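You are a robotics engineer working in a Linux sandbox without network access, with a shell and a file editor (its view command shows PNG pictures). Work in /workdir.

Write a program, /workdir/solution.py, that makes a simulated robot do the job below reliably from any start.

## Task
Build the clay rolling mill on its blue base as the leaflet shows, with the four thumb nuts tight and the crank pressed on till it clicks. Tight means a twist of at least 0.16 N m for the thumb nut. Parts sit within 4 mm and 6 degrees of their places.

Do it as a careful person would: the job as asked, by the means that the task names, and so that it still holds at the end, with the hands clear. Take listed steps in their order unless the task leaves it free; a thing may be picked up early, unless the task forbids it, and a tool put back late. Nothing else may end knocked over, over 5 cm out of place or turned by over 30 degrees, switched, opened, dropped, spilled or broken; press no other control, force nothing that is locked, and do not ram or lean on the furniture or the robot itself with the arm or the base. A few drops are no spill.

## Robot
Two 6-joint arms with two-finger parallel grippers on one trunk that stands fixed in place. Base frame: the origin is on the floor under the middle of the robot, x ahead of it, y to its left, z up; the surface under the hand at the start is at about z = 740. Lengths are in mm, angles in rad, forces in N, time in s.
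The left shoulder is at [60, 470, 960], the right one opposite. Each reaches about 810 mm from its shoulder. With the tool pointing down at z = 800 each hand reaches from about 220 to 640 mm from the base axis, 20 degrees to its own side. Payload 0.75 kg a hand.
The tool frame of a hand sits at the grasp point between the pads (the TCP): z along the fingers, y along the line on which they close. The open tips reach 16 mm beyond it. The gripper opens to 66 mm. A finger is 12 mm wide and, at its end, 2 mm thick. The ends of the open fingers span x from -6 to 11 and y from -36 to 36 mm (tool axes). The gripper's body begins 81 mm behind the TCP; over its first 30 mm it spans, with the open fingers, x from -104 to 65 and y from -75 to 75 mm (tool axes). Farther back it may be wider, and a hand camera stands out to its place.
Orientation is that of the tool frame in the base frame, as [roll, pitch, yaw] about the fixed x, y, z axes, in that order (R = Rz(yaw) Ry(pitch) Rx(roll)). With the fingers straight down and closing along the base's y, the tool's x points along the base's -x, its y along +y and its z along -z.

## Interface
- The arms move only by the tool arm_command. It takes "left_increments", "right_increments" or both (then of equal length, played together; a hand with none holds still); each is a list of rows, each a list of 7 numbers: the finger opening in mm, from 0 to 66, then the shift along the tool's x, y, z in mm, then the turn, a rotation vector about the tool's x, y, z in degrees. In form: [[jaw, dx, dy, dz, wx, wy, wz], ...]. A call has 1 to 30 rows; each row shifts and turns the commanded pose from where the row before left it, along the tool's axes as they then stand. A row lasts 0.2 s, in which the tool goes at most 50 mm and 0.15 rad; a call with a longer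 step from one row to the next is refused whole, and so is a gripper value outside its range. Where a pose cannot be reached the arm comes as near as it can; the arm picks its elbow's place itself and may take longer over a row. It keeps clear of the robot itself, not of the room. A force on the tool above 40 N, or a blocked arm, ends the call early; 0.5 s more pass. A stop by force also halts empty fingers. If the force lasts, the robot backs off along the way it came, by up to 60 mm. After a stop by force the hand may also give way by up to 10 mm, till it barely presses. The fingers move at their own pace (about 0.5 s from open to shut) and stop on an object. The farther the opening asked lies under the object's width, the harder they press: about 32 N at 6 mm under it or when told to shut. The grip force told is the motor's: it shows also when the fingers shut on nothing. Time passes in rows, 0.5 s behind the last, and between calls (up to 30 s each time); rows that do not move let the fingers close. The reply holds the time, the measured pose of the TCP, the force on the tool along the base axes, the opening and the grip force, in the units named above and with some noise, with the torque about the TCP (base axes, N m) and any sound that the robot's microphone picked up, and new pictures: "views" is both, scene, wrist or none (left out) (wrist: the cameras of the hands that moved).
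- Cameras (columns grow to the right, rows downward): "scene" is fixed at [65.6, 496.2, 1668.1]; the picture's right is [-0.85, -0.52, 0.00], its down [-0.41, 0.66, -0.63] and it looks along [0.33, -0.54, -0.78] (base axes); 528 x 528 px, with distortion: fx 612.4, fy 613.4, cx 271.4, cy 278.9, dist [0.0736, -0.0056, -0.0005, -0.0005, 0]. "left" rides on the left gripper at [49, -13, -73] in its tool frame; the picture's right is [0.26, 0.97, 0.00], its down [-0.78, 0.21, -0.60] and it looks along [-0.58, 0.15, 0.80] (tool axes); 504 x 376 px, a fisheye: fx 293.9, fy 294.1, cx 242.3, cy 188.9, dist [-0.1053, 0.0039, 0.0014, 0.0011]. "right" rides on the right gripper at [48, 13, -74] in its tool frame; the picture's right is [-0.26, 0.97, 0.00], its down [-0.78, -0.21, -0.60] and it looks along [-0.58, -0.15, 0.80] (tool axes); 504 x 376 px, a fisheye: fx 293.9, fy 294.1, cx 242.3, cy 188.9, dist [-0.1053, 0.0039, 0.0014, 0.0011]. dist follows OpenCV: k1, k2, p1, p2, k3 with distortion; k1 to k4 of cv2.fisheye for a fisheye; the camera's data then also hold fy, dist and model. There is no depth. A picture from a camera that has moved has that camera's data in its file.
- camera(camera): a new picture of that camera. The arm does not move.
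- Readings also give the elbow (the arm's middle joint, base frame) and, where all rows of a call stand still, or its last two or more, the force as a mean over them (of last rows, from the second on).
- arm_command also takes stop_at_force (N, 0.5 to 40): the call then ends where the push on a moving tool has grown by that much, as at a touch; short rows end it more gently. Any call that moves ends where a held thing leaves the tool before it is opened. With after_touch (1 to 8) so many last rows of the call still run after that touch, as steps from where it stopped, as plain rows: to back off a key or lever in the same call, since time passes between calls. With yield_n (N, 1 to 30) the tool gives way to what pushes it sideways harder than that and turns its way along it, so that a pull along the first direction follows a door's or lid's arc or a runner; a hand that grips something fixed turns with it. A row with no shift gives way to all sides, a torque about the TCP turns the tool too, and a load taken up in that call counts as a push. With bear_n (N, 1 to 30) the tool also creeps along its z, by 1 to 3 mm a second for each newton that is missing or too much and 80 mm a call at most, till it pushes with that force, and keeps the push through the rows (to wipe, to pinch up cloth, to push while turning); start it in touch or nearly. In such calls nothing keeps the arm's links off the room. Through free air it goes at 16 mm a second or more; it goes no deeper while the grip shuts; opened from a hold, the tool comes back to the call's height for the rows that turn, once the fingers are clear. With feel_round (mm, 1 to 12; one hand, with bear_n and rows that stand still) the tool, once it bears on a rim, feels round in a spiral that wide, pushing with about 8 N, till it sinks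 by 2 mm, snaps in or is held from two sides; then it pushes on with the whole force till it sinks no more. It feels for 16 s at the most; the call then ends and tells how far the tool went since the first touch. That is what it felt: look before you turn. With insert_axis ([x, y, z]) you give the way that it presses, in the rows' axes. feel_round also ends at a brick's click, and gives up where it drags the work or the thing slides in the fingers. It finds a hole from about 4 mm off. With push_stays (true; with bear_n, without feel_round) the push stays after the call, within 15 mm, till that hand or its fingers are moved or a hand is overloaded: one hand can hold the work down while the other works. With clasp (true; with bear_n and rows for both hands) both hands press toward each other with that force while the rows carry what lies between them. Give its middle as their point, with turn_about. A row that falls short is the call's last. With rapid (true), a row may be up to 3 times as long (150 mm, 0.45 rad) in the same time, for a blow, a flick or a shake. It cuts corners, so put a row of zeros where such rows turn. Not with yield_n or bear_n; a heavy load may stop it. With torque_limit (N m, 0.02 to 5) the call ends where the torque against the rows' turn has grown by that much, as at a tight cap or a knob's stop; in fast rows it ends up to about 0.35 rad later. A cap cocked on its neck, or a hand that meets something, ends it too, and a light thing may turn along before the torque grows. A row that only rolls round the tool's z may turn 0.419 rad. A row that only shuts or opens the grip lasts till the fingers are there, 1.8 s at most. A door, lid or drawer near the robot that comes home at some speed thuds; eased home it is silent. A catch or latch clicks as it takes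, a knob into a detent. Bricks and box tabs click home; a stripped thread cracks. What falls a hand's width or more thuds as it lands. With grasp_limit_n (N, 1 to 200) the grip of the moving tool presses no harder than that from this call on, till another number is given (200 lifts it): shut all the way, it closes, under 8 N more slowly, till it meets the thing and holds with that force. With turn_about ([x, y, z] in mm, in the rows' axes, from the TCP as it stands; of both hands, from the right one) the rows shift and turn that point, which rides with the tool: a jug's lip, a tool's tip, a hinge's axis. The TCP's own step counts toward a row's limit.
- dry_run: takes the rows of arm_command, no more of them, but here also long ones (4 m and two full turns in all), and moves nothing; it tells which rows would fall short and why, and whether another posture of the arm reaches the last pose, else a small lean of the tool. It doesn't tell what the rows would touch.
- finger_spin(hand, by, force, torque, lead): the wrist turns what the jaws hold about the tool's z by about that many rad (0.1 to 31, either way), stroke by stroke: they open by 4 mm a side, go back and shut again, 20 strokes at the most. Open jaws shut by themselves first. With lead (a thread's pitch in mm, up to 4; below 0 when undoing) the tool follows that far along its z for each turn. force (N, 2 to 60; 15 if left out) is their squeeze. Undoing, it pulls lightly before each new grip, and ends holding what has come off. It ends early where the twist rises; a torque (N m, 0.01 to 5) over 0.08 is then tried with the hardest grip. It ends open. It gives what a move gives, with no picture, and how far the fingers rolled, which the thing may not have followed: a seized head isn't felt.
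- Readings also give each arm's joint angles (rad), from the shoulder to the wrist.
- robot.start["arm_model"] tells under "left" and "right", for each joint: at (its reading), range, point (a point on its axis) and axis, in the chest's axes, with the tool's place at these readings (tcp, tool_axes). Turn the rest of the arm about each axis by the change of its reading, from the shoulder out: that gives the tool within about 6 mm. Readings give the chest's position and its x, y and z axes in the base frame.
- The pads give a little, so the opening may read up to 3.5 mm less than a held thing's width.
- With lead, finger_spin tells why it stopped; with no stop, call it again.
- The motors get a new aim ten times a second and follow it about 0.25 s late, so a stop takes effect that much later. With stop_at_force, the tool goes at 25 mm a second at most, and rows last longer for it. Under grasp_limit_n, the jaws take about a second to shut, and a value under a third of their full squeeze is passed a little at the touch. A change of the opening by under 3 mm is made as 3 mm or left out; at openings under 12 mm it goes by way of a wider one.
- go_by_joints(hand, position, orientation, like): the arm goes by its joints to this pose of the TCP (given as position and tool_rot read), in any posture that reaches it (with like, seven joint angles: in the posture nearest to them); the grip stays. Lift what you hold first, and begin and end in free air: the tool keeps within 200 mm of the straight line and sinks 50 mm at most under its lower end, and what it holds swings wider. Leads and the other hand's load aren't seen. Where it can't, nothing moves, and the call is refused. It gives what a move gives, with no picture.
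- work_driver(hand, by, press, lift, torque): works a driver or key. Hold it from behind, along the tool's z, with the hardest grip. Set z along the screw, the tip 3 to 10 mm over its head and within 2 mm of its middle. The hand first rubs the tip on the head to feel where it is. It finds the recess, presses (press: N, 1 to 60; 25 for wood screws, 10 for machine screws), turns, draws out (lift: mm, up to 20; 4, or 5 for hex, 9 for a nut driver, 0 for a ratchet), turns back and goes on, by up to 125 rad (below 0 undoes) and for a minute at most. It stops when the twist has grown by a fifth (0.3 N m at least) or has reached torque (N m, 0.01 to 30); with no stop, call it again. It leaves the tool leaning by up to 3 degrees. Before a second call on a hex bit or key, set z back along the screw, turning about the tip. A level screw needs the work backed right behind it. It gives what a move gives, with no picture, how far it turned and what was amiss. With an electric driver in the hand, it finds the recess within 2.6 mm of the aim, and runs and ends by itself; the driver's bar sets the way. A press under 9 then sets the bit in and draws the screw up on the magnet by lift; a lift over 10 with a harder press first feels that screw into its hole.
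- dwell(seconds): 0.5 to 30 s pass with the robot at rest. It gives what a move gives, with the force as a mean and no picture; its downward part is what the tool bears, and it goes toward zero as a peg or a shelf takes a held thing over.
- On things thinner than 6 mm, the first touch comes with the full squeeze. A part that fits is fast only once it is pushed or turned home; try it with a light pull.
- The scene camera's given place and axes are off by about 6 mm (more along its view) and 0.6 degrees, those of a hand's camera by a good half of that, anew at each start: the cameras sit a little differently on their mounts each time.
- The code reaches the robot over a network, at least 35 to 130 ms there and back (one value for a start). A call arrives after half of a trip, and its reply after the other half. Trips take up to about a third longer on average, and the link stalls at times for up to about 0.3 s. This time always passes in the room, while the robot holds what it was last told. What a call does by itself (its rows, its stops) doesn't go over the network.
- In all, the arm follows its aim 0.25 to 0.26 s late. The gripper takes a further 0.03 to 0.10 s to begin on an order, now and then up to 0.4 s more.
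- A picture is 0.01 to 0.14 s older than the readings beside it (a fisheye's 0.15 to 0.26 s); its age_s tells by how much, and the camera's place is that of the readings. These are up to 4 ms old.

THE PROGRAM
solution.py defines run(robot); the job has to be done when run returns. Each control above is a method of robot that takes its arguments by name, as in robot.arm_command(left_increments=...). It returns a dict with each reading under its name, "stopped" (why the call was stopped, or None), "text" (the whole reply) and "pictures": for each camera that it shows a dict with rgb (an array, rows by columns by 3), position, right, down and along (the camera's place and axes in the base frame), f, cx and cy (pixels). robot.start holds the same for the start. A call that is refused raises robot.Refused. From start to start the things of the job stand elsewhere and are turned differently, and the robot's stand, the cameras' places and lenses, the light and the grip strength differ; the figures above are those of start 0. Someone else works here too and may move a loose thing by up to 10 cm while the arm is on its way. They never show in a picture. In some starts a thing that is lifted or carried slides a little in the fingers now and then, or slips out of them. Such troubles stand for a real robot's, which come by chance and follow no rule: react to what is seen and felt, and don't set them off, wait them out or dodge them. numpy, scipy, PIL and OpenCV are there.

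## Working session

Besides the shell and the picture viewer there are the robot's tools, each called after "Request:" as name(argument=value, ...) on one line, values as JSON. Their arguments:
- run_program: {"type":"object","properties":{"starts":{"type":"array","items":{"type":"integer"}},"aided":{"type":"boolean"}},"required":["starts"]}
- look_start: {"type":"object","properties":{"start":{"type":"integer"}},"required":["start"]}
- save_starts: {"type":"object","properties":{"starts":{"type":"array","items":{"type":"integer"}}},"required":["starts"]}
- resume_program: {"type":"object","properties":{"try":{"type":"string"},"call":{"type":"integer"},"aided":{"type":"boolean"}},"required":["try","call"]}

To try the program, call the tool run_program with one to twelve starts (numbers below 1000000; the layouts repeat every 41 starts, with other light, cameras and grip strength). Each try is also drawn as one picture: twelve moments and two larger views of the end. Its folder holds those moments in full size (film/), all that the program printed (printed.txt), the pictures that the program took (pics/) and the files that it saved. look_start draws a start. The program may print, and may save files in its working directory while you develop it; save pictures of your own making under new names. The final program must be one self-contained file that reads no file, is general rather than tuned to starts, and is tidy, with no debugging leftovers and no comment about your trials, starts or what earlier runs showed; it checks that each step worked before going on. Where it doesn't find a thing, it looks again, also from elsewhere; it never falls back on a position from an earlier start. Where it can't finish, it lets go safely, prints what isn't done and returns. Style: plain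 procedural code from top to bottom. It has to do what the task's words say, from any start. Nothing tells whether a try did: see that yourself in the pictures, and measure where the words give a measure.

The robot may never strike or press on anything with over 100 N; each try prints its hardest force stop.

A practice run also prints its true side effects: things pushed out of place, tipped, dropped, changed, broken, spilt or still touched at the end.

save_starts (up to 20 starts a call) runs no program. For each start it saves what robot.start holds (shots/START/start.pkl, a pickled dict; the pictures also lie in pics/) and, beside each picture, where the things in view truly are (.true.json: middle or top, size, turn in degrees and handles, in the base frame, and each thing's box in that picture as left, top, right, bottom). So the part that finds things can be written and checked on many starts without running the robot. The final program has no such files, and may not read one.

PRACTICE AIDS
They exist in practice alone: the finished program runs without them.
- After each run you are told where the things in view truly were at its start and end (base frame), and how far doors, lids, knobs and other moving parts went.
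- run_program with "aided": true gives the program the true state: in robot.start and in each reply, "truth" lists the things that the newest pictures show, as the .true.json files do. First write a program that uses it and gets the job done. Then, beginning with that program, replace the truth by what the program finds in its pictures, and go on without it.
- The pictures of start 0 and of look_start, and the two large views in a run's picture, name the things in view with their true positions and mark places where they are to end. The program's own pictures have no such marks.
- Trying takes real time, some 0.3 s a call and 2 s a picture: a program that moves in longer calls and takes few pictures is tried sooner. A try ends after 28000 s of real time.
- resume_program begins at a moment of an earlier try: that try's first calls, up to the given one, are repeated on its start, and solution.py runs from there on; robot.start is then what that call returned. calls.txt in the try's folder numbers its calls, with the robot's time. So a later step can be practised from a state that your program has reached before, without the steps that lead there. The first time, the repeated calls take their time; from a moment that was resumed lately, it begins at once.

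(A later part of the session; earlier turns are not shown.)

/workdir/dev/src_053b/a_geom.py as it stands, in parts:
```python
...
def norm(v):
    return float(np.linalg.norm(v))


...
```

```bash
cd /workdir && sed -n 1,440p dev/src/e_see.py
```

```text
# ---------------------------------------------------------------- pictures

def project(lens, P):
    r = np.hypot(P[:, 0], P[:, 1]) + 1e-9
    angle = np.minimum(np.arctan2(r, P[:, 2]), 1.35)
    bent = angle * np.polyval([*lens["dist"][::-1], 1], angle ** 2) / r
    return np.c_[lens["cx"] + lens["f"] * bent * P[:, 0], lens["cy"] + lens["fy"] * bent * P[:, 1]]


def ray(lens, uv):
    v = (uv - np.array([lens["cx"], lens["cy"]])) / [lens["f"], lens["fy"]]
    angles = np.linspace(0, 1.35, 200)
    angle = np.interp(norm(v), angles * np.polyval([*lens["dist"][::-1], 1], angles ** 2), angles)
    return np.r_[np.sin(angle) * unit(v), np.cos(angle)]


def pixels(image, uv):
    """Values at these pixels; zero outside the picture."""
    u, v = np.round(uv).astype(int).T
    inside = (u >= 0) & (v >= 0) & (u < image.shape[1]) & (v < image.shape[0])
    return np.where(inside, image[v * inside, u * inside], np.zeros(1, image.dtype))


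def fill(image, uv):
    cv2.fillConvexPoly(image, cv2.convexHull(np.round(uv * 4).astype(np.int32)), 1, shift=2)


def grow(mask, by):
    return cv2.dilate(mask.astype(np.uint8), np.ones((2 * by + 1, 2 * by + 1), np.uint8)) > 0


def open_view(picture):
    smooth = cv2.GaussianBlur(picture["rgb"].astype(np.float32), (0, 0), 0.7)
    red, green, blue = np.moveaxis(16 * np.sqrt(smooth + 8), 2, 0)
    v, u = np.mgrid[:smooth.shape[0], :smooth.shape[1]]
    free = (u > 2) & (v > 2) & (u < u.max() - 2) & (v < v.max() - 2)
    free &= np.hypot(u - picture["cx"], v - picture["cy"]) < 262
    tones = np.dstack([(red + green + blue) / 3, 1.3 * (red - green), 1.1 * (blue - (red + green) / 2)])
    return Record(lens=picture, smooth=smooth, tones=tones, free=free)


def hide_fingers(view, arm):
    mask = np.zeros(view.free.shape, np.uint8)
    for side, piece in product(PAIR, FINGER):
        corners = apply(inverse(arm.mount), (piece + Y * arm.gap / 2) * [1, side, 1])
        for k in range(len(corners)):
            for other in corners[:k]:
                fill(mask, project(view.lens, np.vstack([np.linspace(corners[k], other, 4), corners.mean(0)])))
    view.free &= ~grow(mask, 2)


def sort_colours(view, arm):
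    """Masks of the kit's colours, judged against the grey of the table."""
    image = cv2.GaussianBlur(view.smooth, (0, 0), 0.7) + 4
    sample = image[view.free][::5]
    tint = np.log(sample / sample[:, 1:2]) - np.log(arm.grey / arm.grey[1])
    table = sample[(np.abs(tint).max(1) < (0.06 if arm.knows_grey else 0.2)) & (sample[:, 1] > 55)]
    if len(table) > 600:
        arm.grey, arm.knows_grey = np.median(table, 0), True
    red, light, blue = np.moveaxis(np.log(image / arm.grey), 2, 0)
    red, blue = red - light, blue - light
    view.tints = np.dstack([red, blue, light])
    hue, strength = np.arctan2(blue, red) / DEG, np.hypot(red, blue)

    def tinted(low, high, least):
        return (hue > low) & (hue < high) & (strength > least)

    view.colours = {
        "blue": tinted(108, 160, 0.1), "green": tinted(-160, -115, 0.15), "red": tinted(-22, 12, 0.35),
        "orange": tinted(-46, -24, 0.3) | tinted(-65, -24, 0.66), "yellow": tinted(-110, -67, 0.25),
        "wood": tinted(-67, -47, 0.22) & (strength < 0.66), "black": (strength < 0.16) & (light < -0.45),
        "white": (strength < 0.15) & (light > 0.2), "grey": (strength < 0.08) & (light > -0.6) & (light < 0.25)}
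    view.shades = {**view.colours, "white": (strength < 0.22) & (light > -0.35), "black": (strength < 0.2) & (light < -0.2)}


def hidden(solids, eye, P):
    """Which of the points lie behind or in one of the solids."""
    d = P - eye
    d[np.abs(d) < 1e-9] = 1e-9
    result = np.zeros(len(P), bool)
    for s in solids:
        if s.form == "box":
            t0, t1 = (s.a + 0.15 - eye) / d, (s.b - 0.15 - eye) / d
            enter, leave = np.minimum(t0, t1).max(1), np.maximum(t0, t1).min(1)
        else:
            n = unit(s.b - s.a)
            along, speed = (eye - s.a) @ n, d @ n + 1e-9
            off, drift = eye - s.a - along * n, d - speed[:, None] * n
            a, b = (drift ** 2).sum(1) + 1e-9, drift @ off
            root = np.sqrt(np.maximum(b * b - a * (off @ off - (s.r - 0.15) ** 2), 0))
            t0, t1 = (0.15 - along) / speed, (norm(s.b - s.a) - 0.15 - along) / speed
            enter = np.maximum((-b - root) / a, np.minimum(t0, t1))
            leave = np.minimum((-b + root) / a, np.maximum(t0, t1))
        result |= (enter < leave) & (enter < 1) & (leave > 0)
    return result


def in_sight(view, kind, C, P, others):
    """Which points of a thing at C, in the camera's frame, the picture can show."""
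    Q = apply(C, P)
    seen = (Q[:, 2] > 10) & pixels(view.free, project(view.lens, Q))
    seen[seen] = ~hidden(kind.solids, inverse(C)[:3, 3], P[seen])
    for other, back in others:
        seen[seen] = ~hidden(other.solids, back[:3, 3], apply(back, Q[seen]))
    return seen


def outline(kind, eye):
    edges = [kind.edges]
    for s in kind.solids:
        if s.form == "rod":
            n = unit(s.b - s.a)
            out = eye - s.a - n * (n @ (eye - s.a))
            sine = s.r / norm(out)
            for side in PAIR if sine < 0.95 else ():
                flank = s.r * (unit(out) * sine + side * np.cross(n, unit(out)) * np.sqrt(1 - sine ** 2))
                edges.append(line(s.a + flank, s.b + flank))
    return np.vstack(edges)


def silhouette(view, kind, C, colour=None):
    mask = np.zeros(view.free.shape, np.uint8)
    for solid, rim in zip(kind.solids, kind.rims):
        Q = apply(C, rim)
        if colour in (None, solid.colour) and (Q[:, 2] > 5).any():
            fill(mask, project(view.lens, Q[Q[:, 2] > 5]))
    return mask > 0


def edge_points(view, C, edges):
    """Pixels of edge points, the normals there, and how a step of the thing shifts them along these."""
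    P = edges[:, :3]
    uv = project(view.lens, apply(C, P))
    slopes = np.stack([(project(view.lens, apply(C, P + 0.01 * axis)) - uv) / 0.01 for axis in (X, Y, Z)], 2)
    along = np.einsum("nij,nj->ni", slopes, edges[:, 3:])
    normal = along[:, ::-1] * [1, -1] / (np.linalg.norm(along, axis=1)[:, None] + 1e-9)
    J = np.einsum("ni,nij->nj", normal, slopes)
    return uv, normal, np.c_[J, np.cross(P, J)]


def find_edges(view, uv, normal, span):
    """How far along its normal each point's edge lies, and how clear it is."""
    gap = 0.5 if span < 8 else 1.0
    steps = np.arange(-span - 2 * gap, span + 2.01 * gap, gap)
    profile = 0
    for aside in (-1.5, 0, 1.5):
        at = (uv + aside * normal[:, ::-1] * [1, -1])[:, None] + steps[:, None] * normal[:, None]
        profile = profile + cv2.remap(view.tones, at.astype(np.float32), None, cv2.INTER_LINEAR,
                                      borderMode=cv2.BORDER_REPLICATE) / 3
    slope = np.linalg.norm(profile[:, 2:] - profile[:, :-2], axis=2) / (2 * gap)
    before, here, after, steps = slope[:, :-2], slope[:, 1:-1], slope[:, 2:], steps[2:-2]
    score = np.sqrt(here) * (here >= before) * (here >= after) * np.exp(-0.5 * (steps / (0.8 * span)) ** 2)
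    best = np.arange(len(uv)), score.argmax(1)
    a, b, c = before[best], here[best], after[best]
    offset = steps[best[1]] + gap * np.clip(0.5 * (a - c) / np.minimum(a - 2 * b + c, -1e-6), -0.5, 0.5)
    return offset, np.clip((b - 1.2) / 4, 0, 1) * (score[best] > 0)


def find_mount(arm, pictures):
    """The hand camera's true place on the gripper, from the edges of the open fingers in the mean of its pictures."""
    picture = {**pictures[-1], "rgb": np.mean([p["rgb"] for p in pictures], 0)}
    given = frame(np.array([picture["right"], picture["down"], picture["along"]]).T, picture["position"])
    given = from_step(to_step(inverse(arm.read) @ given))
    finger = np.vstack([line((-4.18, 0.9, 8), (-23.84, 6.36, -46), 2.5), line((7.9, 0.08, 16.9), (2.6, 0.08, 16.9), 0.9),
                        line((10, 5.06, 10), (16.02, 18.03, -20), 1.7)]) + np.r_[Y * arm.gap / 2, 0, 0, 0]
    edges = np.vstack([finger, finger * [1, -1, 1, 1, -1, 1]])
    view, firmness, best = open_view(picture), np.diag(np.r_[[3.0] * 3, [0.004] * 3] ** -2), (-1, None)
    for guess in product(range(-6, 7, 4), range(-6, 7, 4), range(-15, 16, 5)):
        step = np.r_[given[:3, :3] @ guess, 0, 0, 0]
        for span in (16, 14, 10, 8, 6, 4, 3, 2, 2):
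            uv, normal, J = edge_points(view, inverse(given) @ from_step(step), edges)
            offset, weight = find_edges(view, uv, normal, span)
            weight *= pixels(view.free, uv) / (1 + (4 * offset / span) ** 2)
            step += np.linalg.solve(J.T @ (weight[:, None] * J) + firmness, J.T @ (weight * offset) - firmness @ step)
        if weight.sum() > best[0]:
            best = weight.sum(), step
    return inverse(from_step(best[1])) @ given


# ---------------------------------------------------------------- where things are
#
# One Kalman filter holds the errors of both arms and the poses of all things. A thing's pose is
# kept relative to what carries it: the table, an arm or the base.

ARM_STATE = len(ARM_SPREAD)
GRID = np.array(list(product(np.arange(150, 800, 10), np.arange(-600, 610, 10), [TABLE])))


def slot(job, item):
    if item.kind is None:
        first = ARM_STATE * (item is job.arms[1])
        return slice(first, first + ARM_STATE)
    first = 2 * ARM_STATE + 6 * [t is item for t in job.things].index(True)
    return slice(first, first + 6)


def place_of(item):
    if item is None:
        return np.eye(4)
    return true_pose(item) if item.kind is None else place_of(item.carrier) @ item.pose


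def spot(item):
    return place_of(item)[:3, 3]


def middle_of(thing):
    return apply(place_of(thing), thing.kind.middle)


def loosen(job, thing, mm, degrees, afresh=False, axes=None):
    """Widens what is known of a thing's pose, by these spreads along and about the room's axes or the given ones."""
    own, T = slot(job, thing), place_of(thing)
    if afresh:
        job.doubt[own], job.doubt[:, own] = 0, 0
    axes = adjoint(inverse(T) @ (shift(T[:3, 3]) if axes is None else axes))
    axes = axes * np.r_[np.ones(3) * mm, np.ones(3) * degrees * DEG]
    job.doubt[own, own] += axes @ axes.T


def put_on_table(job, thing, T, mm, degrees):
    thing.carrier, thing.pose = None, T
    give = 1.5 if thing.kind in (IDLER, DRIVER, CRANK) else 0.15 if T[2, 2] > 0.99 else 0.7
    loosen(job, thing, (mm, mm, give), (give, give, degrees), afresh=True)


def add_thing(job, kind, T, mm, degrees):
    strayed = job.base is not None
    thing = Record(kind=kind, seen=0, missed=0, seen_at=-1, shown=0.0, votes=0.0, moves=0, lay=T, number=job.count,
                   strayed=strayed, doubtful=strayed)
    job.count += 1
    job.things.append(thing)
    job.doubt = np.pad(job.doubt, (0, 6))
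    put_on_table(job, thing, T, mm, degrees)
    return thing


def forget(job, thing):
    if thing.seen:
        job.last_place[thing.kind.name] = spot(thing)
    own = slot(job, thing)
    job.doubt = np.delete(np.delete(job.doubt, own, 0), own, 1)
    job.things = [t for t in job.things if t is not thing]


def adjoint(T):
    R = T[:3, :3]
    return np.block([[R, np.cross(T[:3, 3], R.T).T], [np.zeros((3, 3)), R]])


def turn_round(job, thing, twin):
    """Takes a thing to lie the other way round, which is known as well as the first."""
    own, A = slot(job, thing), adjoint(inverse(twin))
    thing.pose, job.doubt[own] = thing.pose @ twin, A @ job.doubt[own]
    job.doubt[:, own] = job.doubt[:, own] @ A.T


def sensitivity(job, item):
    """How the filter's state moves an arm's tool or a thing, in its own axes."""
    A = np.zeros((6, len(job.doubt)))
    if item.kind is None:
        if item.slopes is None:
            back = inverse(true_pose(item))
            item.slopes = np.array([to_step(back @ true_pose(item, None, item.errors + 1e-5 * e)) / 1e-5
                                    for e in np.eye(ARM_STATE)]).T
        A[:, slot(job, item)] = item.slopes
        return A
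    A[:, slot(job, item)] = np.eye(6)
    return A if item.carrier is None else A + adjoint(inverse(item.pose)) @ sensitivity(job, item.carrier)


def expect(job, arm, thing):
    """A thing's pose in the camera, its sensitivity and its covariance."""
    T = inverse(true_pose(arm)) @ place_of(thing)
    A = sensitivity(job, thing) - adjoint(inverse(T)) @ sensitivity(job, arm)
    floor = np.diag(np.r_[[0.25] * 3, [0.25 / thing.kind.radius] * 3] ** 2)
    return inverse(arm.mount) @ T, A, A @ job.doubt @ A.T + floor


def best_shift(view, shape, colour, span):
    """The shift in the picture that lays a shape best over a colour's mask, and how well it lies there."""
    x, y, w, h = cv2.boundingRect(shape.astype(np.uint8))
    if w == 0:
        return np.zeros(2), -1.0
    pad = span + 4
    window = np.pad(colour, pad)[y:y + h + 2 * pad, x:x + w + 2 * pad] - 0.4
    window *= np.pad(view.free, pad)[y:y + h + 2 * pad, x:x + w + 2 * pad]
    shape = np.pad(shape[y:y + h, x:x + w], 4)
    stencil = (1.5 * shape - 0.5 * grow(shape, 4)) / shape.sum()
    score = cv2.matchTemplate(window.astype(np.float32), stencil.astype(np.float32), cv2.TM_CCORR)
    _, best, _, at = cv2.minMaxLoc(score - 0.03 * ((np.indices(score.shape) / span - 1) ** 2).sum(0))
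    return np.array(at, float) - span, best


def colour_share(view, kind, C, others, shape, masks):
    """The share of a thing's visible faces that has its colour."""
    thin = len(kind.skin) // 1000 * 2 + 1
    P, paint = kind.skin[::thin], kind.paint[::thin]
    uv = project(view.lens, apply(C, P))
    seen = in_sight(view, kind, C, P, others) & (paint != "") & pixels(~grow(~shape, 1), uv)
    hits = sum(pixels(masks[c], uv[seen & (paint == c)]).sum() for c in set(paint[seen]))
    return hits / max(1, seen.sum())


def fit(job, view, arm, thing):
    """Fits a thing's edges to the picture, starting from where it is expected."""
    kind = thing.kind
    C0, A, S = expect(job, arm, thing)
    middle, camera, others = apply(C0, kind.middle), inverse(true_pose(arm) @ arm.mount), []
    for other in job.things:
        C = camera @ place_of(other)
        centre = apply(C, other.kind.middle)
        wide = sum(np.arcsin(min(1, k.radius / norm(c))) for k, c in ((kind, middle), (other.kind, centre)))
        if other is not thing and unit(centre) @ unit(middle) > np.cos(wide):
            others.append((other.kind, inverse(C)))
    step, C, edges = np.zeros(6), C0, None
    for lap in range(20):
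        if lap % 3 == 0:
            edges = outline(kind, inverse(C)[:3, 3])
            edges = edges[in_sight(view, kind, C, edges[:, :3], others)]
            if len(edges) < 14:
                return None
        uv, normal, J = edge_points(view, C, edges)
        if lap == 0:
            unsure = np.percentile(np.sqrt(np.einsum("ni,ij,nj->n", J, S, J)), 85)
            span = np.clip(2 * unsure + 1.5, 2, 14)
        if lap == 0 and unsure > 3 and thing.carrier is None:
            shape = silhouette(view, kind, C, kind.colour)
            offset = normal @ best_shift(view, shape, view.colours[kind.colour], int(min(3 * unsure, 45)))[0]
            weight = np.full(len(uv), 0.05)
        else:
            offset, clear = find_edges(view, uv, normal, span)
            weight = clear / (1 + (3 * offset / span) ** 2) / (0.3 * span) ** 2
        H = J.T @ (weight[:, None] * J)
        evidence = J.T @ (weight * offset) + H @ step
        pull = np.linalg.solve(np.eye(6) + H @ S, evidence)
        moved, step = np.abs(J @ (S @ pull - step)).max(), S @ pull
        C = C0 @ from_step(step)
        if lap > 0 and span == 2 and moved < 0.15:
            break
        if lap > 0 and (moved < 0.08 * span or lap % 4 == 0):
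            span = max(0.68 * span, 2)
    shape = silhouette(view, kind, C)
    rim = ~(pixels(shape, uv + 2.5 * normal) & pixels(shape, uv - 2.5 * normal))
    rim = rim if rim.sum() > 8 else np.ones(len(uv), bool)
    whole = ~hidden(kind.solids, inverse(C)[:3, 3], kind.edges[:, :3])
    met, masks = (np.abs(offset) < 1.3) & (clear > 0.3), view.shades if thing.seen else view.colours
    return Record(C=C, H=H, slope=evidence - H @ step, others=others, surprise=np.sqrt(step @ pull), shape=shape,
                  range=norm(middle), share=colour_share(view, kind, C, others, shape, masks),
                  support=met[rim].mean(), agreement=met.mean(),
                  shown=in_sight(view, kind, C, kind.edges[whole, :3], others).mean())


def absorb(job, arm, thing, result, change=0):
    """Adds what one fit says to the change that the filter's state still has to make."""
    C, A, S = expect(job, arm, thing)
    change = change + np.zeros(len(job.doubt))
    gain = job.doubt @ A.T @ np.linalg.inv(np.eye(6) + result.H @ S)
    job.doubt = job.doubt - gain @ result.H @ A @ job.doubt
    job.doubt = (job.doubt + job.doubt.T) / 2
    return change + gain @ (result.slope + result.H @ (to_step(inverse(C) @ result.C) - A @ change))


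def commit(job, change):
    for arm in job.arms:
        arm.errors, arm.slopes = arm.errors + change[slot(job, arm)], None
    for thing in job.things:
        thing.pose = thing.pose @ from_step(change[slot(job, thing)])


def remember(job):
    return job.doubt.copy(), [arm.errors.copy() for arm in job.arms], [(thing, thing.pose) for thing in job.things]


def restore(job, state):
    job.doubt, job.things = state[0].copy(), [thing for thing, _ in state[2]]
    for arm, errors in zip(job.arms, state[1]):
        arm.errors, arm.slopes = errors.copy(), None
    for thing, pose in state[2]:
        thing.pose = pose


def fade(job, arm):
    """The passing part of an arm's error is lost as the arm moves on."""
    mm, degrees = apart(arm.faded_at, arm.read)
    keep, last = 0.85 * np.exp(-(mm + 3 * degrees) / 80), slot(job, arm).stop
    own = slice(last - 6, last)
    arm.errors[-6:] *= keep
    job.doubt[own] *= keep
    job.doubt[:, own] *= keep
    job.doubt[own, own] += (1 - keep ** 2) * np.diag(ARM_SPREAD[-6:] ** 2)
    arm.faded_at, arm.slopes = arm.read, None
    return own, keep


def convincing(result, strict=False):
    if result is None:
        return False
    if strict:
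        return result.share > 0.6 and result.support > 0.72 and result.shown > 0.5 and result.surprise < 5
    plain = result.share > 0.7 and result.support > 0.85
    return result.share > 0.4 and result.support > 0.55 and result.shown > 0.12 and result.surprise < (8 if plain else 5.5)


def accept(job, view, arm, thing, result):
    commit(job, absorb(job, arm, thing, result))
    view.fits.append((thing, result))
    thing.seen, thing.missed, thing.seen_at = thing.seen + 1, 0, job.looks
    view.known |= grow(result.shape, 2)
    may_be_turned = thing.kind is DRIVER or thing.kind.twin is not None and thing.strayed and result.range < 260
    if may_be_turned and thing.carrier is None:
        thing.votes += journal_vote(view, result) if thing.kind is DRIVER else groove_vote(view, thing.kind, result)
        if thing.votes < 0:
            thing.votes *= -1
            turn_round(job, thing, thing.kind.twin)


def fit_loosely(job, view, arm, thing, mm, degrees):
    """Tries whether a thing has been shifted a little; if it is not found so, nothing changes."""
    before = job.doubt.copy()
    loosen(job, thing, (mm, mm, 0), (0, 0, degrees))
    result = fit(job, view, arm, thing)
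    if convincing(result, strict=True):
        return result
    job.doubt = before
    return None


def mill_of(job):
    return [t for t in job.things if job.base is t or job.base is t.carrier]


def mill_merit(job, view, arm):
    """How well the picture bears out the base and the parts on it."""
    results = [fit(job, view, arm, t) for t in mill_of(job)]
    return sum(merit(r) * r.shown for r in results if r is not None)


def fit_base(job, view, arm):
```

```bash
cd /workdir && sed -n 488,700p dev/src/e_see.py; cat dev/src/h_hands.py
```

```text
            best = merit(result), guess, result
    _, thing.pose, result = best
    if result is None:
        job.doubt = before
    else:
        accept(job, view, arm, thing, result)
    return result is not None


def on_plane(view, uv, height):
    eye, direction = view.camera[:3, 3], view.camera[:3, :3] @ ray(view.lens, uv)
    return eye + direction * (height - eye[2]) / min(direction[2], -0.05)


def in_work_area(job, p):
    """Whether a place is over the table, and not on the leaflet, which shows the parts too."""
    return job.edge < p[0] < (job.leaflet[0] + 20 if abs(p[1] - job.leaflet[1]) < 220 else 760) and abs(p[1]) < 620


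def first_guess(view, kind, colour, seed, p):
    """The upright pose near p that best covers the patch of colour at the seed."""
    core, best = kind.rims[0].mean(0), (0.33, None)
    span = int(0.6 * kind.radius * view.lens["f"] / norm(p - view.camera[:3, 3])) + 3
    for yaw in np.arange(0, kind.period, 12 * DEG):
        T = frame(turn(Z * yaw), p) @ shift(-core)
        offset, score = best_shift(view, silhouette(view, kind, inverse(view.camera) @ T, kind.colour), colour, span)
        if kind is CRANK:
            hub = silhouette(view, kind, inverse(view.camera) @ T, "black")
            score += best_shift(view, hub, view.colours["black"], 3)[1] - 0.3
        if score > best[0]:
            best = score, shift(on_plane(view, seed + offset, p[2]) - p) @ T
    return best[1]


def discover(job, view, arm, kind):
    """Looks for upright things of a kind in those patches of its colour that nothing known explains."""
    colour = view.colours[kind.colour] & view.free & ~view.known
    depth = cv2.distanceTransform(cv2.morphologyEx(colour.astype(np.uint8), cv2.MORPH_CLOSE, np.ones((3, 3))),
                                  cv2.DIST_L2, 3)
    for _ in range(25):
        _, thick, _, seed = cv2.minMaxLoc(depth)
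        if thick < 2.5:
            return
        cv2.circle(depth, seed, int(2 * thick + 8), 0, -1)
        p = on_plane(view, seed, TABLE + kind.lies + kind.rims[0][:, 2].mean())
        scale = view.lens["f"] / norm(p - view.camera[:3, 3])
        if not in_work_area(job, p) or scale < 0.6 or not 0.1 * kind.radius < thick / scale < kind.radius + 5:
            continue
        T = first_guess(view, kind, colour, seed, p)
        if T is None or not in_work_area(job, T[:3, 3]):
            continue
        clashing = [t for t in job.things if t.kind is not REST and distance(
            kind.solids, apply(inverse(T) @ place_of(t), t.kind.skin)).min() < -4]
        if any(t.seen_at == job.looks or t.carrier is not None or t is job.base
               for t in clashing if t.kind.radius > 0.5 * kind.radius):
            continue
        thing = add_thing(job, kind, T, 4, 7)
        result = fit(job, view, arm, thing)
        if not convincing(result, strict=True) or not stands_out(view, kind, result.shape):
            forget(job, thing)
            continue
        loosen(job, thing, (25, 25, 0), (0, 0, 6))
        accept(job, view, arm, thing, result)
        depth[view.known] = 0
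        for other in clashing:
            if other.carrier is None:
                forget(job, other)


def stands_out(view, kind, shape):
    """Whether a shape lies on the bare table and its colour ends with it."""
    around = grow(shape, 8) & ~grow(shape, 3) & view.free & ~view.known
    return (view.colours["grey"][around].sum() > 0.4 * around.sum()
            and view.colours[kind.colour][around].sum() < 0.25 * around.sum())


def journal_vote(view, result):
    """How much better the drive roller's long journal shows where it is expected than at the other end."""
    clearness = []
    for C in result.C, result.C @ DRIVER.twin:
        edges = outline(LONG_END, inverse(C)[:3, 3])
        edges = edges[in_sight(view, DRIVER, C, edges[:, :3], result.others)]
        if len(edges) < 8:
            return 0.0
        clearness.append(find_edges(view, *edge_points(view, C, edges)[:2], 2)[1].mean())
    return clearness[0] - clearness[1]


def groove_vote(view, kind, result):
    """How far the light and shade of a block's groove show where they are expected, and not on its other side."""
    vote = 0.0
    for (sign, C), (P, normal) in product(((1, result.C), (-1, result.C @ kind.twin)), kind.strips):
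        if normal @ unit(inverse(C)[:3, 3] - P.mean(0)) > 0.3 and in_sight(view, kind, C, P, result.others).all():
            light = pixels(view.tints[..., 2], project(view.lens, apply(C, P))).reshape(3, -1)
            vote += sign * np.clip(np.log(np.ptp(np.median(light, 0)) / 0.22 + 0.01), -1, 1)
    return vote


def study(job, arm, picture):
    """Brings all that is known up to date with one picture of a hand's camera."""
    fade(job, arm)
    job.looks += 1
    view = open_view(picture)
    view.known, view.fits = np.zeros_like(view.free), []
    hide_fingers(view, arm)
    sort_colours(view, arm)
    for thing in sorted(job.things, key=lambda t: (t.carrier is not None, t.missed, -t.kind.radius)):
        if thing.kind is not REST:
            track(job, view, arm, thing)
    for kind in KINDS:
        view.camera = true_pose(arm) @ arm.mount
        if not of_kind(job, BASE) if kind is BASE else arm.knows_base and wanted(job, kind):
            discover(job, view, arm, kind)
        arm.knows_base |= any(t.seen_at == job.looks for t in of_kind(job, BASE))
    return view


def of_kind(job, kind):
    return sorted((t for t in job.things if t.kind is kind), key=lambda t: (t.missed - t.seen))


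def stance_of(thing):
    ups = [(place_of(thing) @ S)[2, :3] for S in thing.kind.alike]
    return max(thing.kind.stances, key=lambda stance: (ups @ stance.pose[2, :3]).max())


def upright(thing):
    return frame(turn(Z * heading(thing.pose)), [*thing.pose[:2, 3], TABLE + thing.kind.lies])


def study_all(job, replies):
    """Works through the first pictures twice, and after each pass solves for arms and things at once."""
    for trust in (1.0, 0.25):
        job.things, job.doubt, views = [], np.diag(np.tile(trust * ARM_SPREAD, 2) ** 2), []
        for arm, reply in replies:
            take_readings(arm, reply)
            views.append(study(job, arm, reply["pictures"][arm.name]))
        for _ in range(4):
            job.doubt = np.pad(np.diag(np.tile(ARM_SPREAD, 2) ** 2), (0, 6 * len(job.things)))
            change = np.zeros(len(job.doubt))
            for arm in job.arms:
                arm.errors[-6:] = 0
                change[slot(job, arm)] = -arm.errors
            for thing in job.things:
                put_on_table(job, thing, upright(thing), 60, 20)
            for (arm, reply), view in zip(replies, views):
                take_readings(arm, reply)
                passing, keep = fade(job, arm)
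                change[passing] *= keep
                for thing, result in view.fits:
                    if known(job, thing) and apart(expect(job, arm, thing)[0], result.C)[1] < 20:
                        change = absorb(job, arm, thing, result, change)
            commit(job, change)
    for (arm, reply), view in zip(replies, views):
        take_readings(arm, reply)
        map_table(job, arm, view)


def map_table(job, arm, view):
    """Counts for each place on the table how often it was in sight, and how often it was bare."""
    P = apply(inverse(true_pose(arm) @ arm.mount), GRID)
    uv = project(view.lens, P)
    watched = (P[:, 2] > 10) & (np.linalg.norm(P, axis=1) < 480) & pixels(view.free & ~view.known, uv)
    job.watched += watched
    job.bare += watched & pixels(view.colours["grey"], uv)


def known(job, thing):
    return any(t is thing for t in job.things)



# ---------------------------------------------------------------- looking, taking and setting down

# Where the left hand looks from at first: place, bearing and lean. The right hand does the same, mirrored.
SURVEY = [((300, 70, 965), -15, 0), ((390, 120, 965), -50, 5), ((400, 210, 960), 0, -10), ((270, 220, 945), 10, -10),
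          ((260, 420, 945), 0, -10), ((420, 420, 950), 0, -10), ((520, 320, 960), -25, -10), ((450, 150, 965), -100, 10),
          ((330, 120, 930), 40, 10)]
PARKED = ((230, 400, 1000), 0, 0)


def sided(arm, p, yaw, lean):
    return pointing(np.multiply(p, (1, arm.side, 1)), arm.side * yaw, lean)


def swing(job, arm, T):
    """Moves by the joints to a pose high over the table."""
    follow(job, arm, np.linspace(arm.joints, joints_of(arm, T), 8)[1:])


def look(job, arm):
    """Takes a picture with a hand's camera and learns from it. A base that has been missed is sought all around."""
    rest(job, arm, views="wrist")
    view = study(job, arm, job.reply["pictures"][arm.name])
    if job.base.missed > 1:
        guesses = [shift((x, y, 0)) @ upright(job.base) @ spin(Z * a * DEG)
                   for x, y, a in product(range(-105, 106, 35), range(-105, 106, 35), (0, -16, 16)) if np.hypot(x, y) < 125]
        refit(job, view, arm, job.base, guesses, (12, 12, 0), (0, 0, 6))
    map_table(job, arm, view)
    return view


def park(job, arm):
    if apart(arm.read, sided(arm, *PARKED))[0] > 60:
        travel(job, arm, sided(arm, *PARKED), alone=False)


def travel(job, arm, T, alone=True):
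    """Brings the tool to T over the top of everything, with the other hand out of the way."""
    for other in job.arms:
        if alone and other is not arm:
            park(job, other)
    realign(job, arm)
    for _ in range(3):
        if follow(job, arm, path_to(job, arm, T), 35 if arm.held is None else 25):
            return
    raise Trouble(f"the {arm.name} arm is held up")


def survey(job):
    """Looks over the whole table with both hands' cameras. Each further survey does so from a little higher up."""
    replies, higher = [], shift(Z * 0.4 * min(job.looks, 100))
    for arm in job.arms:
        realign(job, arm)
    swing(job, job.arms[1], sided(job.arms[1], *PARKED))
    for arm in job.arms:
        for pose in SURVEY:
            swing(job, arm, higher @ sided(arm, *pose))
            rest(job, arm, views="wrist")
            replies.append((arm, job.reply))
        arm.mount = find_mount(arm, [reply["pictures"][arm.name] for _, reply in replies[-len(SURVEY):]])
        swing(job, arm, sided(arm, *PARKED))
    study_all(job, replies)
    note_reply(job, job.reply)
    if not of_kind(job, BASE):
        raise Trouble("the base is not in sight")
    job.base = of_kind(job, BASE)[0]
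    if abs(heading(job.base.pose)) > np.pi / 2:
        put_on_table(job, job.base, job.base.pose @ spin(Z * np.pi), 2, 1)
    rollers = of_kind(job, IDLER)[:1] + of_kind(job, DRIVER)[:1]
    if len(rollers) == 2:
        middle = np.mean([spot(t) for t in rollers], 0)
        add_thing(job, REST, frame(upright(rollers[0])[:3, :3], [*middle[:2], TABLE]), 0, 0)
    find_bounds(job)
    for thing in job.things:
        if not in_work_area(job, spot(thing)):
            forget(job, thing)
    job.last_place.clear()
    return True


def just_seen(job, thing):
    return known(job, thing) and thing.seen_at == job.looks


def views_of(job, p, heights=(945,)):
    """Poses from which a hand's camera shows a place from different sides, the nearest and easiest first."""
    views, cloud = [], obstacles(job)
    for yaw in range(-180, 180, 60):
        options = []
        for arm, far, lean in product(job.arms, np.subtract(heights, p[2]), (-5, 15, 35, 50)):
            wish = pointing(p, yaw, lean) @ shift((25 + far / 12, 0, -far))
            T = within_reach(arm, wish, FULL_REACH - 22)
            options.append((strain(arm, T) + apart(wish, T)[0] / 8 + abs(yaw) / 60 + far / 20 + lean / 8, arm, T))
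        for cost, arm, T in sorted(options, key=lambda o: o[0]):
            if cost < 35 and T[0, 3] > 200 and clearance(job, T, 66, cloud) > 20:
                views.append((cost, arm, T))
                break
    return [view[1:] for view in sorted(views, key=lambda v: v[0])]


def look_from(job, arm, T):
    arm.jaw = 66.0
    travel(job, arm, T)
    return look(job, arm)


def examine(job, kind, p):
    """Looks from three sides, close by, at a place where a thing has turned up, may have fallen or gave trouble."""
    lowest = TABLE + min(2 * kind.radius, 110) + 30
    shots = []
    for arm, T in views_of(job, p, np.arange(lowest, 980, 25))[:3]:
        view = look_from(job, arm, T)
        shots.append((arm, job.reply, view))
    if len(shots) > 1:
        find_fallen(job, kind, p, shots)


def look_for(job, kind, found, widely):
    """Looks around where a thing of this kind was last, then widely over the table, till found() holds."""
    views = views_of(job, job.last_place[kind.name])[:3] if kind.name in job.last_place and not found() else []
    views += [(arm, shift(Z * up) @ sided(arm, p, yaw + aside, lean))
              for up, aside in ((0, 0), (-35, 40)) for arm in job.arms for p, yaw, lean in SURVEY if widely]
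    examined, patches = [], []
    while True:
        for p in [middle_of(t) for t in of_kind(job, kind) if t.doubtful] + ([] if found() else patches):
            if len(examined) < 6 and all(norm(p - q) > 35 for q in examined):
                examined.append(p)
                examine(job, kind, p)
        for thing in of_kind(job, kind):
            thing.doubtful = False
        if found() or not views:
            return found()
        view = look_from(job, *views.pop(0))
        patches = [] if kind is BASE else stray_places(job, view, kind)


def search(job, kind, found):
    if not look_for(job, kind, found, widely=True):
        raise Lost(f"no {kind.name} is in sight")


def find_base(job):
    job.last_place[BASE.name] = spot(job.base)
    search(job, BASE, lambda: job.base.missed < 2)


def need_mill(job):
    """Makes sure that the last picture showed the base and the parts on it where they are expected, unless they were hidden."""
    mill = mill_of(job)
    if max(t.shown for t in mill) > 0.25 and sum(t.shown * (just_seen(job, t) - 0.12) for t in mill) < 0:
        job.base.missed += 2
        raise Trouble("the base is not where it was")


def on_mill(job, thing):
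    return (np.abs(apply(inverse(place_of(job.base)), spot(thing))[:2]) < BASE.solids[0].b[:2]).all()


def take(job, thing, way):
    """Takes a thing from where it lies."""
    arm, planned, name = way.arm, place_of(thing), thing.kind.name
    arm.jaw, thing.doubtful = way.jaw, not on_mill(job, thing)
    for back in (65, 25):
        T = backed(place_of(thing) @ way.tool, back)
        if back > 25:
            travel(job, arm, T)
        else:
            glide(job, arm, T)
        look(job, arm)
        if not just_seen(job, thing) or max(apart(planned, place_of(thing)) / np.array([8, 60])) > 1:
            raise Trouble(f"the {name} is not where it was")
    T = place_of(thing) @ way.tool
    settle(job, arm, backed(T, 25), 1.2, tries=4)
    glide(job, arm, shift(Z) @ T, 8)
    if settle(job, arm, T, 1.0, slack=(0.5, 0.5, 0.6), tries=6) > 4.5:
        glide(job, arm, backed(T, 65))
        raise Trouble(f"the fingers do not get round the {name}")
    off = to_step(inverse(true_pose(arm)) @ T) * [1, 0, 1, 0, 1, 0]
    grip(job, arm, 0)
    if not near_width(arm, way.hold.width):
        grip(job, arm, way.jaw)
        glide(job, arm, backed(T, 65))
        raise Trouble(f"the fingers missed the {name}")
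    thing.lay, thing.doubtful = thing.lay if on_mill(job, thing) else place_of(thing), False
    thing.carrier, thing.pose, arm.held, arm.width = arm, from_step(off) @ way.held, thing, way.hold.width
    loosen_in_hand(job, arm, 1.5, 2, afresh=True)
    glide(job, arm, within_reach(arm, shift(Z * 22) @ T), 8)
    check_hand(job, arm)


def loosen_in_hand(job, arm, mm, degrees, afresh=False):
    """A held thing is centred by the pads, but may slide along them and swivel between them."""
    loosen(job, arm.held, (mm, 0.25 * afresh, mm), (0.6 * afresh, degrees, 0.8 * afresh), afresh, true_pose(arm))


def check_hand(job, arm):
    """Takes a look, and finds anew how the thing sits in the fingers."""
    loosen_in_hand(job, arm, 0.4, 0.7)
    view = look(job, arm)
    slips = [shift((x, 0, z)) @ spin(Y * a * DEG, 12 * Z) for x, z, a in product((0, -6, 6), (0, -6, 6), (0, -12, 12))]
    refit(job, view, arm, arm.held, [S @ arm.held.pose for S in slips], (2.5, 0.2, 2.5), (0.5, 5, 0.5), true_pose(arm))


def let_go(job, arm, opening, back=45):
    """Opens the fingers without a jerk and draws them back."""
    thing, T = arm.held, true_pose(arm)
    grip(job, arm, opening)
    arm.held = None
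    put_on_table(job, thing, T @ thing.pose, 2, 2)
    glide(job, arm, backed(true_pose(arm), back), 10)


def feed(job, arm, T, pace=6.0, extra=0.0):
    """Lowers the tool to T, or `extra` farther if it can. Tells how far it falls short."""
    glide(job, arm, shift(-Z * extra) @ T, pace)
    for _ in range(2):
        short = (true_pose(arm) - T)[2, 3]
        if short > 1:
            nudge(job, arm, correction(arm, shift(Z * max(0, short - 5)) @ T, np.zeros(3), (0.5, 0.5, 0.5))[0])
    return (true_pose(arm) - T)[2, 3]


def set_down(job, arm, goal):
    """Stands the held thing on the table. Any place but the one it came from has to be still free."""
    thing, anew = arm.held, goal is not arm.held.lay
    shifts = [0 * X] + [s * 10 * axis for s, axis in product(PAIR, (X, Y)) if anew]
    goals = [(T, extra + abs(a) / 4 + norm(v) / 2) for a, v in product((0, 12, -12), shifts)
             for T, extra in alike_goals(thing.kind, shift(v) @ spin(Z * a * DEG, goal[:3, 3]) @ goal)]
    way = way_to_put(job, arm, goals, inverse(thing.pose), arm.width + 6, obstacles(job), grace=2.5)
    if way.cost == np.inf and anew:
        raise Trouble(f"the {thing.kind.name} cannot be set down as it is held")
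    goal = way.goal if way.cost < np.inf else goal
    travel(job, arm, within_reach(arm, shift(Z * 20) @ goal @ inverse(thing.pose)))
    check_hand(job, arm)
    if anew and distance(thing.kind.solids, apply(inverse(goal), obstacles(job))).min() < 2:
        raise Trouble(f"there is no room for the {thing.kind.name}")
    T = goal @ inverse(thing.pose)
    settle(job, arm, shift(Z * 12) @ T, 2, tries=3)
    if feed(job, arm, T, extra=1.5) > 6 and anew:
        raise Trouble(f"the {thing.kind.name} does not come down on the table")
    let_go(job, arm, arm.width + 10)
    put_on_table(job, thing, frame(goal[:3, :3], [*spot(thing)[:2], goal[2, 3]]), 2, 3)
    look(job, arm)


def move_part(job, way):
    way.thing.moves += 1
    take(job, way.thing, way.take)
    set_down(job, way.take.arm, way.goal)


def empty_hands(job):
    """Puts back whatever a hand still holds."""
    for arm in job.arms:
        if arm.held is not None:
            set_down(job, arm, arm.held.lay)
```

```bash
cd /workdir && cat dev/tail.py | head -150; cat dev/q9.py; cat dev/sum.sh; ls runs | tail -5
```

```text
# ================================================================ DEV ONLY
import pickle, sys, time, os, traceback, functools
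np.set_printoptions(suppress=True, linewidth=200, precision=1)
DEV = Record(calls=0, job=None, depth=0, t0=time.time(), clock=0, truth=[])
ALLKINDS = {k.name: k for k in KINDS + [REST]}
NAMES = {'rolling mill base': BASE, 'bearing block': BEARING, 'spacer block': SPACER, 'cap block': CAP, 'idle roller': IDLER, 'drive roller': DRIVER, 'feed board': BOARD, 'thumb nut': NUT, 'hand crank': CRANK, 'roller rest': REST}
def say(*a):
    print(f'[{DEV.calls:4d}]' + '  ' * DEV.depth, *a, file=DEV.out, flush=True)
class Spy:
    def __init__(s, robot): s.r = robot; s.start = robot.start; s.Refused = robot.Refused
    def __getattr__(s, n):
        f = getattr(s.r, n)
        def g(**kw):
            DEV.calls += 1
            try: r = f(**kw)
            except s.Refused as e:
                say('!! REFUSED', n, str(e)[:200]); raise
            DEV.clock = r.get('clock', DEV.clock)
            if r.get('truth'): DEV.truth = r['truth']['things'] if isinstance(r['truth'], dict) else r['truth']
            extra = [l for l in r['text'].split('\n') if l.strip() and not l.startswith(('clock', 'left_', 'right_', 'chest', 'It is shown', 'picture', 'Picture'))]
            if (r.get('stopped') and 'torque grew' not in r['stopped']) or 'out of reach' in r['text'] or 'heard' in r['text']: say('!!', n, 'stopped:', str(r.get('stopped'))[:90], '|', ' / '.join(l for l in extra if not l.startswith(('stopped', 'left joints', 'right joints')))[:300])
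            DEV.trace.append((DEV.calls, n, {k: v for k, v in kw.items() if 'incr' not in k}, dict({k: v for k, v in r.items() if k not in ('pictures', 'truth')}, cmd=[(a.command, a.way.copy()) for a in DEV.job.arms] if DEV.job else None, rows={k: len(v) for k, v in kw.items() if 'incr' in k})))
            return r
        return g
class Pk(pickle.Pickler):
    def persistent_id(s, o):
        if isinstance(o, Spy): return 'robot'
        if isinstance(o, Record) and ALLKINDS.get(getattr(o, 'name', None)) is o: return o.name
class Up(pickle.Unpickler):
    def persistent_load(s, i): return DEV.robot if i == 'robot' else ALLKINDS[i]
def slim(job):
    j = Record(**vars(job)); j.reply = {k: v for k, v in job.reply.items() if k != 'pictures'}; return j
def checkpoint(job, label):
    with open(f'ck_{DEV.calls}.pkl', 'wb') as f: Pk(f).dump(slim(job))
    say('CHECKPOINT', label, f'clock {DEV.clock:.0f} real {time.time()-DEV.t0:.0f}')
def brief(v):
    if isinstance(v, Record):
        if hasattr(v, 'joints'): return v.name
        if hasattr(v, 'carrier'): return f'{v.kind.name}#{v.number}@{spot(v).round()}' + (f'up{place_of(v)[2,:3].round(1)}v{v.votes:.1f}' if v.strayed or place_of(v)[2,2] < .9 else '')
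        if hasattr(v, 'entry'): return f'seat:{v.kind.name}{v.pose[:3,3]}'
        if hasattr(v, 'hold'): return f'way({v.arm.name} c{v.cost:.1f} lean{v.hold.lean} at{v.hold.tool[:3,3]} jaw{v.jaw})'
        if hasattr(v, 'take'): return f'move({brief(v.thing)} c{v.cost:.1f} to {v.goal[:3,3].round()})'
        return ''
    if isinstance(v, np.ndarray): return str(v[:3, 3] if v.shape == (4, 4) else v if v.size < 8 else '')
    if isinstance(v, list): return '[' + ' '.join(map(brief, v[:3])) + ']'
    return f'{v:.1f}' if isinstance(v, float) else str(v)
def traced(name, ck=False, after=None, quiet=False):
    f = globals().get(name)
    if f is None: return
    def g(job, *a, **kw):
        DEV.job = job
        if ck and hasattr(job, 'reply') and not (name == 'fill_seat' and a[0].part is not None): checkpoint(job, name)
        if not quiet: say(name, *map(brief, a))
        DEV.depth += 1
        try: r = f(job, *a, **kw)
        except Trouble as t:
            if not hasattr(t, 'said'): say('TROUBLE', t); t.said = 1
            raise
        finally: DEV.depth -= 1
        if after: after(r, job, *a, **kw)
        elif r is not None and r is not True and r is not False: say(name, '->', brief(r))
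        return r
    globals()[name] = g
def overlay(job, view, arm, sc=1.5):
    im = cv2.resize((255 * (view.lens['rgb'][:, :, ::-1] / 255.) ** .75).astype(np.uint8), None, fx=sc, fy=sc, interpolation=cv2.INTER_CUBIC)
    cam = inverse(true_pose(arm) @ arm.mount); sc_ = [(t, cam @ place_of(t)) for t in job.things]
    for t, C in sc_:
        if C[2, 3] < -50 or norm(C[:3, 3]) > 420: continue
        e = outline(t.kind, inverse(C)[:3, 3]); e = e[in_sight(view, t.kind, C, e[:, :3], [(o.kind, inverse(D)) for o, D in sc_ if o is not t and norm(D[:3, 3] - C[:3, 3]) < 200])]
        if len(e):
            for q in project(view.lens, apply(C, e[:, :3])): cv2.circle(im, tuple(np.round(((q + .5) * sc - .5) * 4).astype(int)), 3, (255, 0, 255) if t.seen_at == job.looks else (0, 255, 255), -1, cv2.LINE_AA, 2)
    return im[::-1, ::-1]
def after_look(view, job, arm):
    cv2.imwrite(f'v{DEV.calls:04d}.jpg', overlay(job, view, arm), [1, 85])
    near = [(t, r) for t, r in view.fits if r.range < 230 or t is job.base]
    say('look', arm.name[0], f'gap{arm.gap:.1f}', ' '.join(f'{t.kind.name[:3]}{t.number}:{r.share:.1f}/{r.support:.1f}/s{r.surprise:.1f}' for t, r in near), *([f'HELD {"" if just_seen(job, arm.held) else "UNSEEN"}', to_step(arm.held.pose)[:3]] if arm.held else []))
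def after_settle(r, job, arm, T, within=0.6, point=(0, 0, 0), *a, **kw):
    m = correction(arm, T, point, (1, 1, 1))[1]; say('settle', m[:3], m[3:] / DEG, 'F', np.array(job.reply[arm.name + '_contact_force']))
def after_lower(r, job, arm, T, *a, **kw):
    m = correction(arm, T, (0, 0, 0), (1, 1, 1))[1]; say('feed', T[:3, 3], 'miss', m[:3], m[3:] / DEG, 'F', np.array(job.reply[arm.name + '_contact_force']))
def after_grip(r, job, arm, *a, **kw): say('grip', arm.name[0], a[0], 'gap', arm.gap, 'force', job.reply[arm.name + '_finger_force'])
_study = study
def study(job, arm, picture):
    if job.base is not None:
        with open(f's{DEV.calls:04d}.pkl', 'wb') as f: Pk(f).dump((slim(job), arm.name, picture, DEV.truth))
    return _study(job, arm, picture)
_refit = refit
def refit(job, view, arm, thing, *a, **kw):
    p, n = thing.pose, len(view.fits); r = _refit(job, view, arm, thing, *a, **kw)
    if len(view.fits) > n: say('refit', thing.kind.name, to_step(inverse(p) @ thing.pose) / [1, 1, 1, DEG, DEG, DEG], f'{view.fits[-1][1].support:.2f}')
    return r
_find_fallen, _try_guess = find_fallen, try_guess
def find_fallen(job, kind, p, shots):
    with open(f'f{DEV.calls:04d}.pkl', 'wb') as f: Pk(f).dump((slim(job), kind, p, [(a.name, {k: v for k, v in r.items() if k != 'pictures'}, v.lens, v.camera, v.colours[kind.colour], np.packbits(v.free)) for a, r, v in shots]))
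    DEV.merits = []; n = job.count; _find_fallen(job, kind, p, shots); t = job.things[-1]
    say('FALLEN', kind.name, p.round(), brief(t) if t.number >= n else None, sorted(DEV.merits)[::-1][:4])
def try_guess(job, kind, T, propped, shots, keep=False):
    m = _try_guess(job, kind, T, propped, shots, keep)
    if not keep: DEV.merits.append((round(float(m), 1), int(T[2, 2] * 10), int(propped)))
    return m
_forget = forget
def forget(job, thing):
    if job.base is not None and thing.seen and not thing.doubtful: say('FORGET', brief(thing))
    _forget(job, thing)
def dev_wrap():
    for n in ('bring_base_near', 'move_part', 'draw_base', 'fill_seat', 'fit_part', 'tighten', 'press_crank'): traced(n, True)
    traced('roll', after=lambda r, job, arm, *a, **kw: say('roll', r, round(arm.joints[5] / DEG, 1), 'tz', job.reply[arm.name + '_torque'][2]), quiet=True)
    for n in ('take', 'set_down', 'clear_hands', 'examine', 'lower_part', 'return_to_seat'): traced(n)
    def after_fit(r, job, arm, seat):
        t = seat.part; say('SEATED', seat.kind.name, 'seen', just_seen(job, t), to_step(inverse(seat.goal) @ t.pose) / [1, 1, 1, DEG, DEG, DEG])
    traced('fit_part', after=after_fit, quiet=True)
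    traced('look', after=after_look, quiet=True); traced('settle', after=after_settle, quiet=True); traced('feed', after=after_lower, quiet=True); traced('grip', after=after_grip, quiet=True)
_run, _begin, _survey = run, begin, survey
def run(robot):
    global begin, survey
    DEV.out = open('out.txt', 'w'); DEV.robot = Spy(robot); DEV.trace = []; dev_wrap()
    try:
        if RESUME:
            job = Up(open(f'/workdir/runs/{RESUME[0]}/ck_{RESUME[1]}.pkl', 'rb')).load(); DEV.calls = RESUME[1]
            for k, v in dict(route=None, last_place={}, clicked=False, fallen=None).items(): vars(job).setdefault(k, v)
            if 'left_position' in robot.start: note_reply(job, robot.start)
            for s_, n_ in zip(job.seats, make_seats()):
                for k in ('pose', 'entry', 'out'): setattr(s_, k, getattr(n_, k))
            for a_ in job.arms: vars(a_).setdefault('lead', np.zeros(6)); vars(a_).setdefault('sent', a_.command)
            for t_ in job.things:
                for k, v in dict(strayed=False, doubtful=False, shown=0.0, votes=vars(t_).get('long_end', 0.0)).items(): vars(t_).setdefault(k, v)
            for s_ in job.seats: vars(s_).setdefault('done', s_.part is not None); vars(s_).setdefault('doubtful', False)
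            DEV.job = job
            begin, survey = (lambda r: job), (lambda j: True)
            if 'experiment' in globals(): return experiment(job)
        elif 'experiment' in globals():
            job = begin(DEV.robot); DEV.job = job; survey(job); return experiment(job)
        _run(DEV.robot)
    except Exception:
        say(traceback.format_exc()); print('CRASH', traceback.format_exc()[-600:])
    finally:
        say('END', f'clock {DEV.clock:.0f} real {time.time()-DEV.t0:.0f}'); pickle.dump(DEV.trace, open('trace.pkl', 'wb'))
import pickle,sys,numpy as np
np.set_printoptions(suppress=True,linewidth=200,precision=1)
tr=pickle.load(open(f'/workdir/runs/{sys.argv[1]}/trace.pkl','rb'))
h=sys.argv[2];k=h=='right'
for c,n,kw,r in tr:
    if int(sys.argv[3])<=c<=int(sys.argv[4]):
        cmd=np.array(r[h+'_position'])-r['cmd'][k][0][:3,3]
        print(c,n[:3],r['rows'].get(h+'_increments',''),r['clock'],np.array(r[h+'_position']),'r-c',cmd,'q6',r[h+'_joint angles'][6],'gap',r[h+'_finger_gap'],'F',np.array(r[h+'_contact_force']),'tz',r[h+'_torque'][2],str(r['stopped'] or '')[:40])
#!/bin/bash
# sum.sh run : one line per start with troubles
for d in /workdir/runs/$1_start*; do echo "== $(basename $d) $(grep END $d/out.txt | cut -c1-40) $(head -c 200 $d/printed.txt)"; grep -E "TROUBLE|FALLEN|Error" $d/out.txt | sed 's/  */ /g; s/TROUBLE //; s/ \[(.*//' | cut -c1-${2:-100} | head -${3:-8} | tr '\n' ';'; echo; done
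053_start56
053_start57
053_start58
053_start59
053_start60
```

```bash
cd /workdir/runs && cat > ../dev/st1.py <<'E'
import pickle,sys,glob,numpy as np
out=[]
for d in sorted(sum([glob.glob(p) for p in sys.argv[1:]],[])):
    try: tr=pickle.load(open(d+'/trace.pkl','rb'))
    except Exception as e: continue
    for k,(c,n,kw,r) in enumerate(tr):
        if n=='arm_command' and kw.get('torque_limit') and k>0:
            h='left' if 'left_increments' in r['rows'] else 'right'
            a=np.array(tr[k-1][3][h+'_position']);b=np.array(r[h+'_position'])
            prev=[t for t in tr[max(0,k-45):k] if t[2].get('torque_limit') and h+'_increments' in t[3]['rows'] and np.linalg.norm(np.array(t[3][h+'_position'])[:2]-a[:2])<25]
            out.append((d,c,not prev,np.linalg.norm((b-a)[:2]),(b-a)[2],bool(r['stopped'])))
for first in (True,False):
    v=np.array([o[3] for o in out if o[2]==first]);print(first,len(v),np.percentile(v,[50,90,99,100]).round(1))
    for o in sorted([o for o in out if o[2]==first],key=lambda o:-o[3])[:8]: print('   ',o[0],o[1],round(o[3],1),round(o[4],1),o[5])
E
python3 ../dev/st1.py '04[5-9]_start*' '05*_start*'
```

```text
True 127 [ 0.9  2.1  3.9 12.3]
    053_start54 776 12.3 -4.1 True
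    046_start35 646 4.3 -1.3 False
    051_start26 922 2.8 -0.6 False
    052_start41 956 2.7 -0.9 False
    052_start43 936 2.7 -1.8 False
    049_start37 860 2.6 -0.4 False
    052_start44 629 2.6 -1.1 False
    053_start58 823 2.3 -0.8 False
False 870 [0.5 1.3 2.7 5.3]
    046_start37 779 5.3 -0.2 True
    053_start53 898 4.8 -0.4 True
    053_start58 569 4.3 -0.6 True
    053_start51 727 3.6 -0.6 True
    053_start49 913 3.6 -0.3 True
    049_start32 1021 2.9 -0.3 True
    052_start45 967 2.8 -0.3 True
    052_start45 635 2.8 -0.3 True
```

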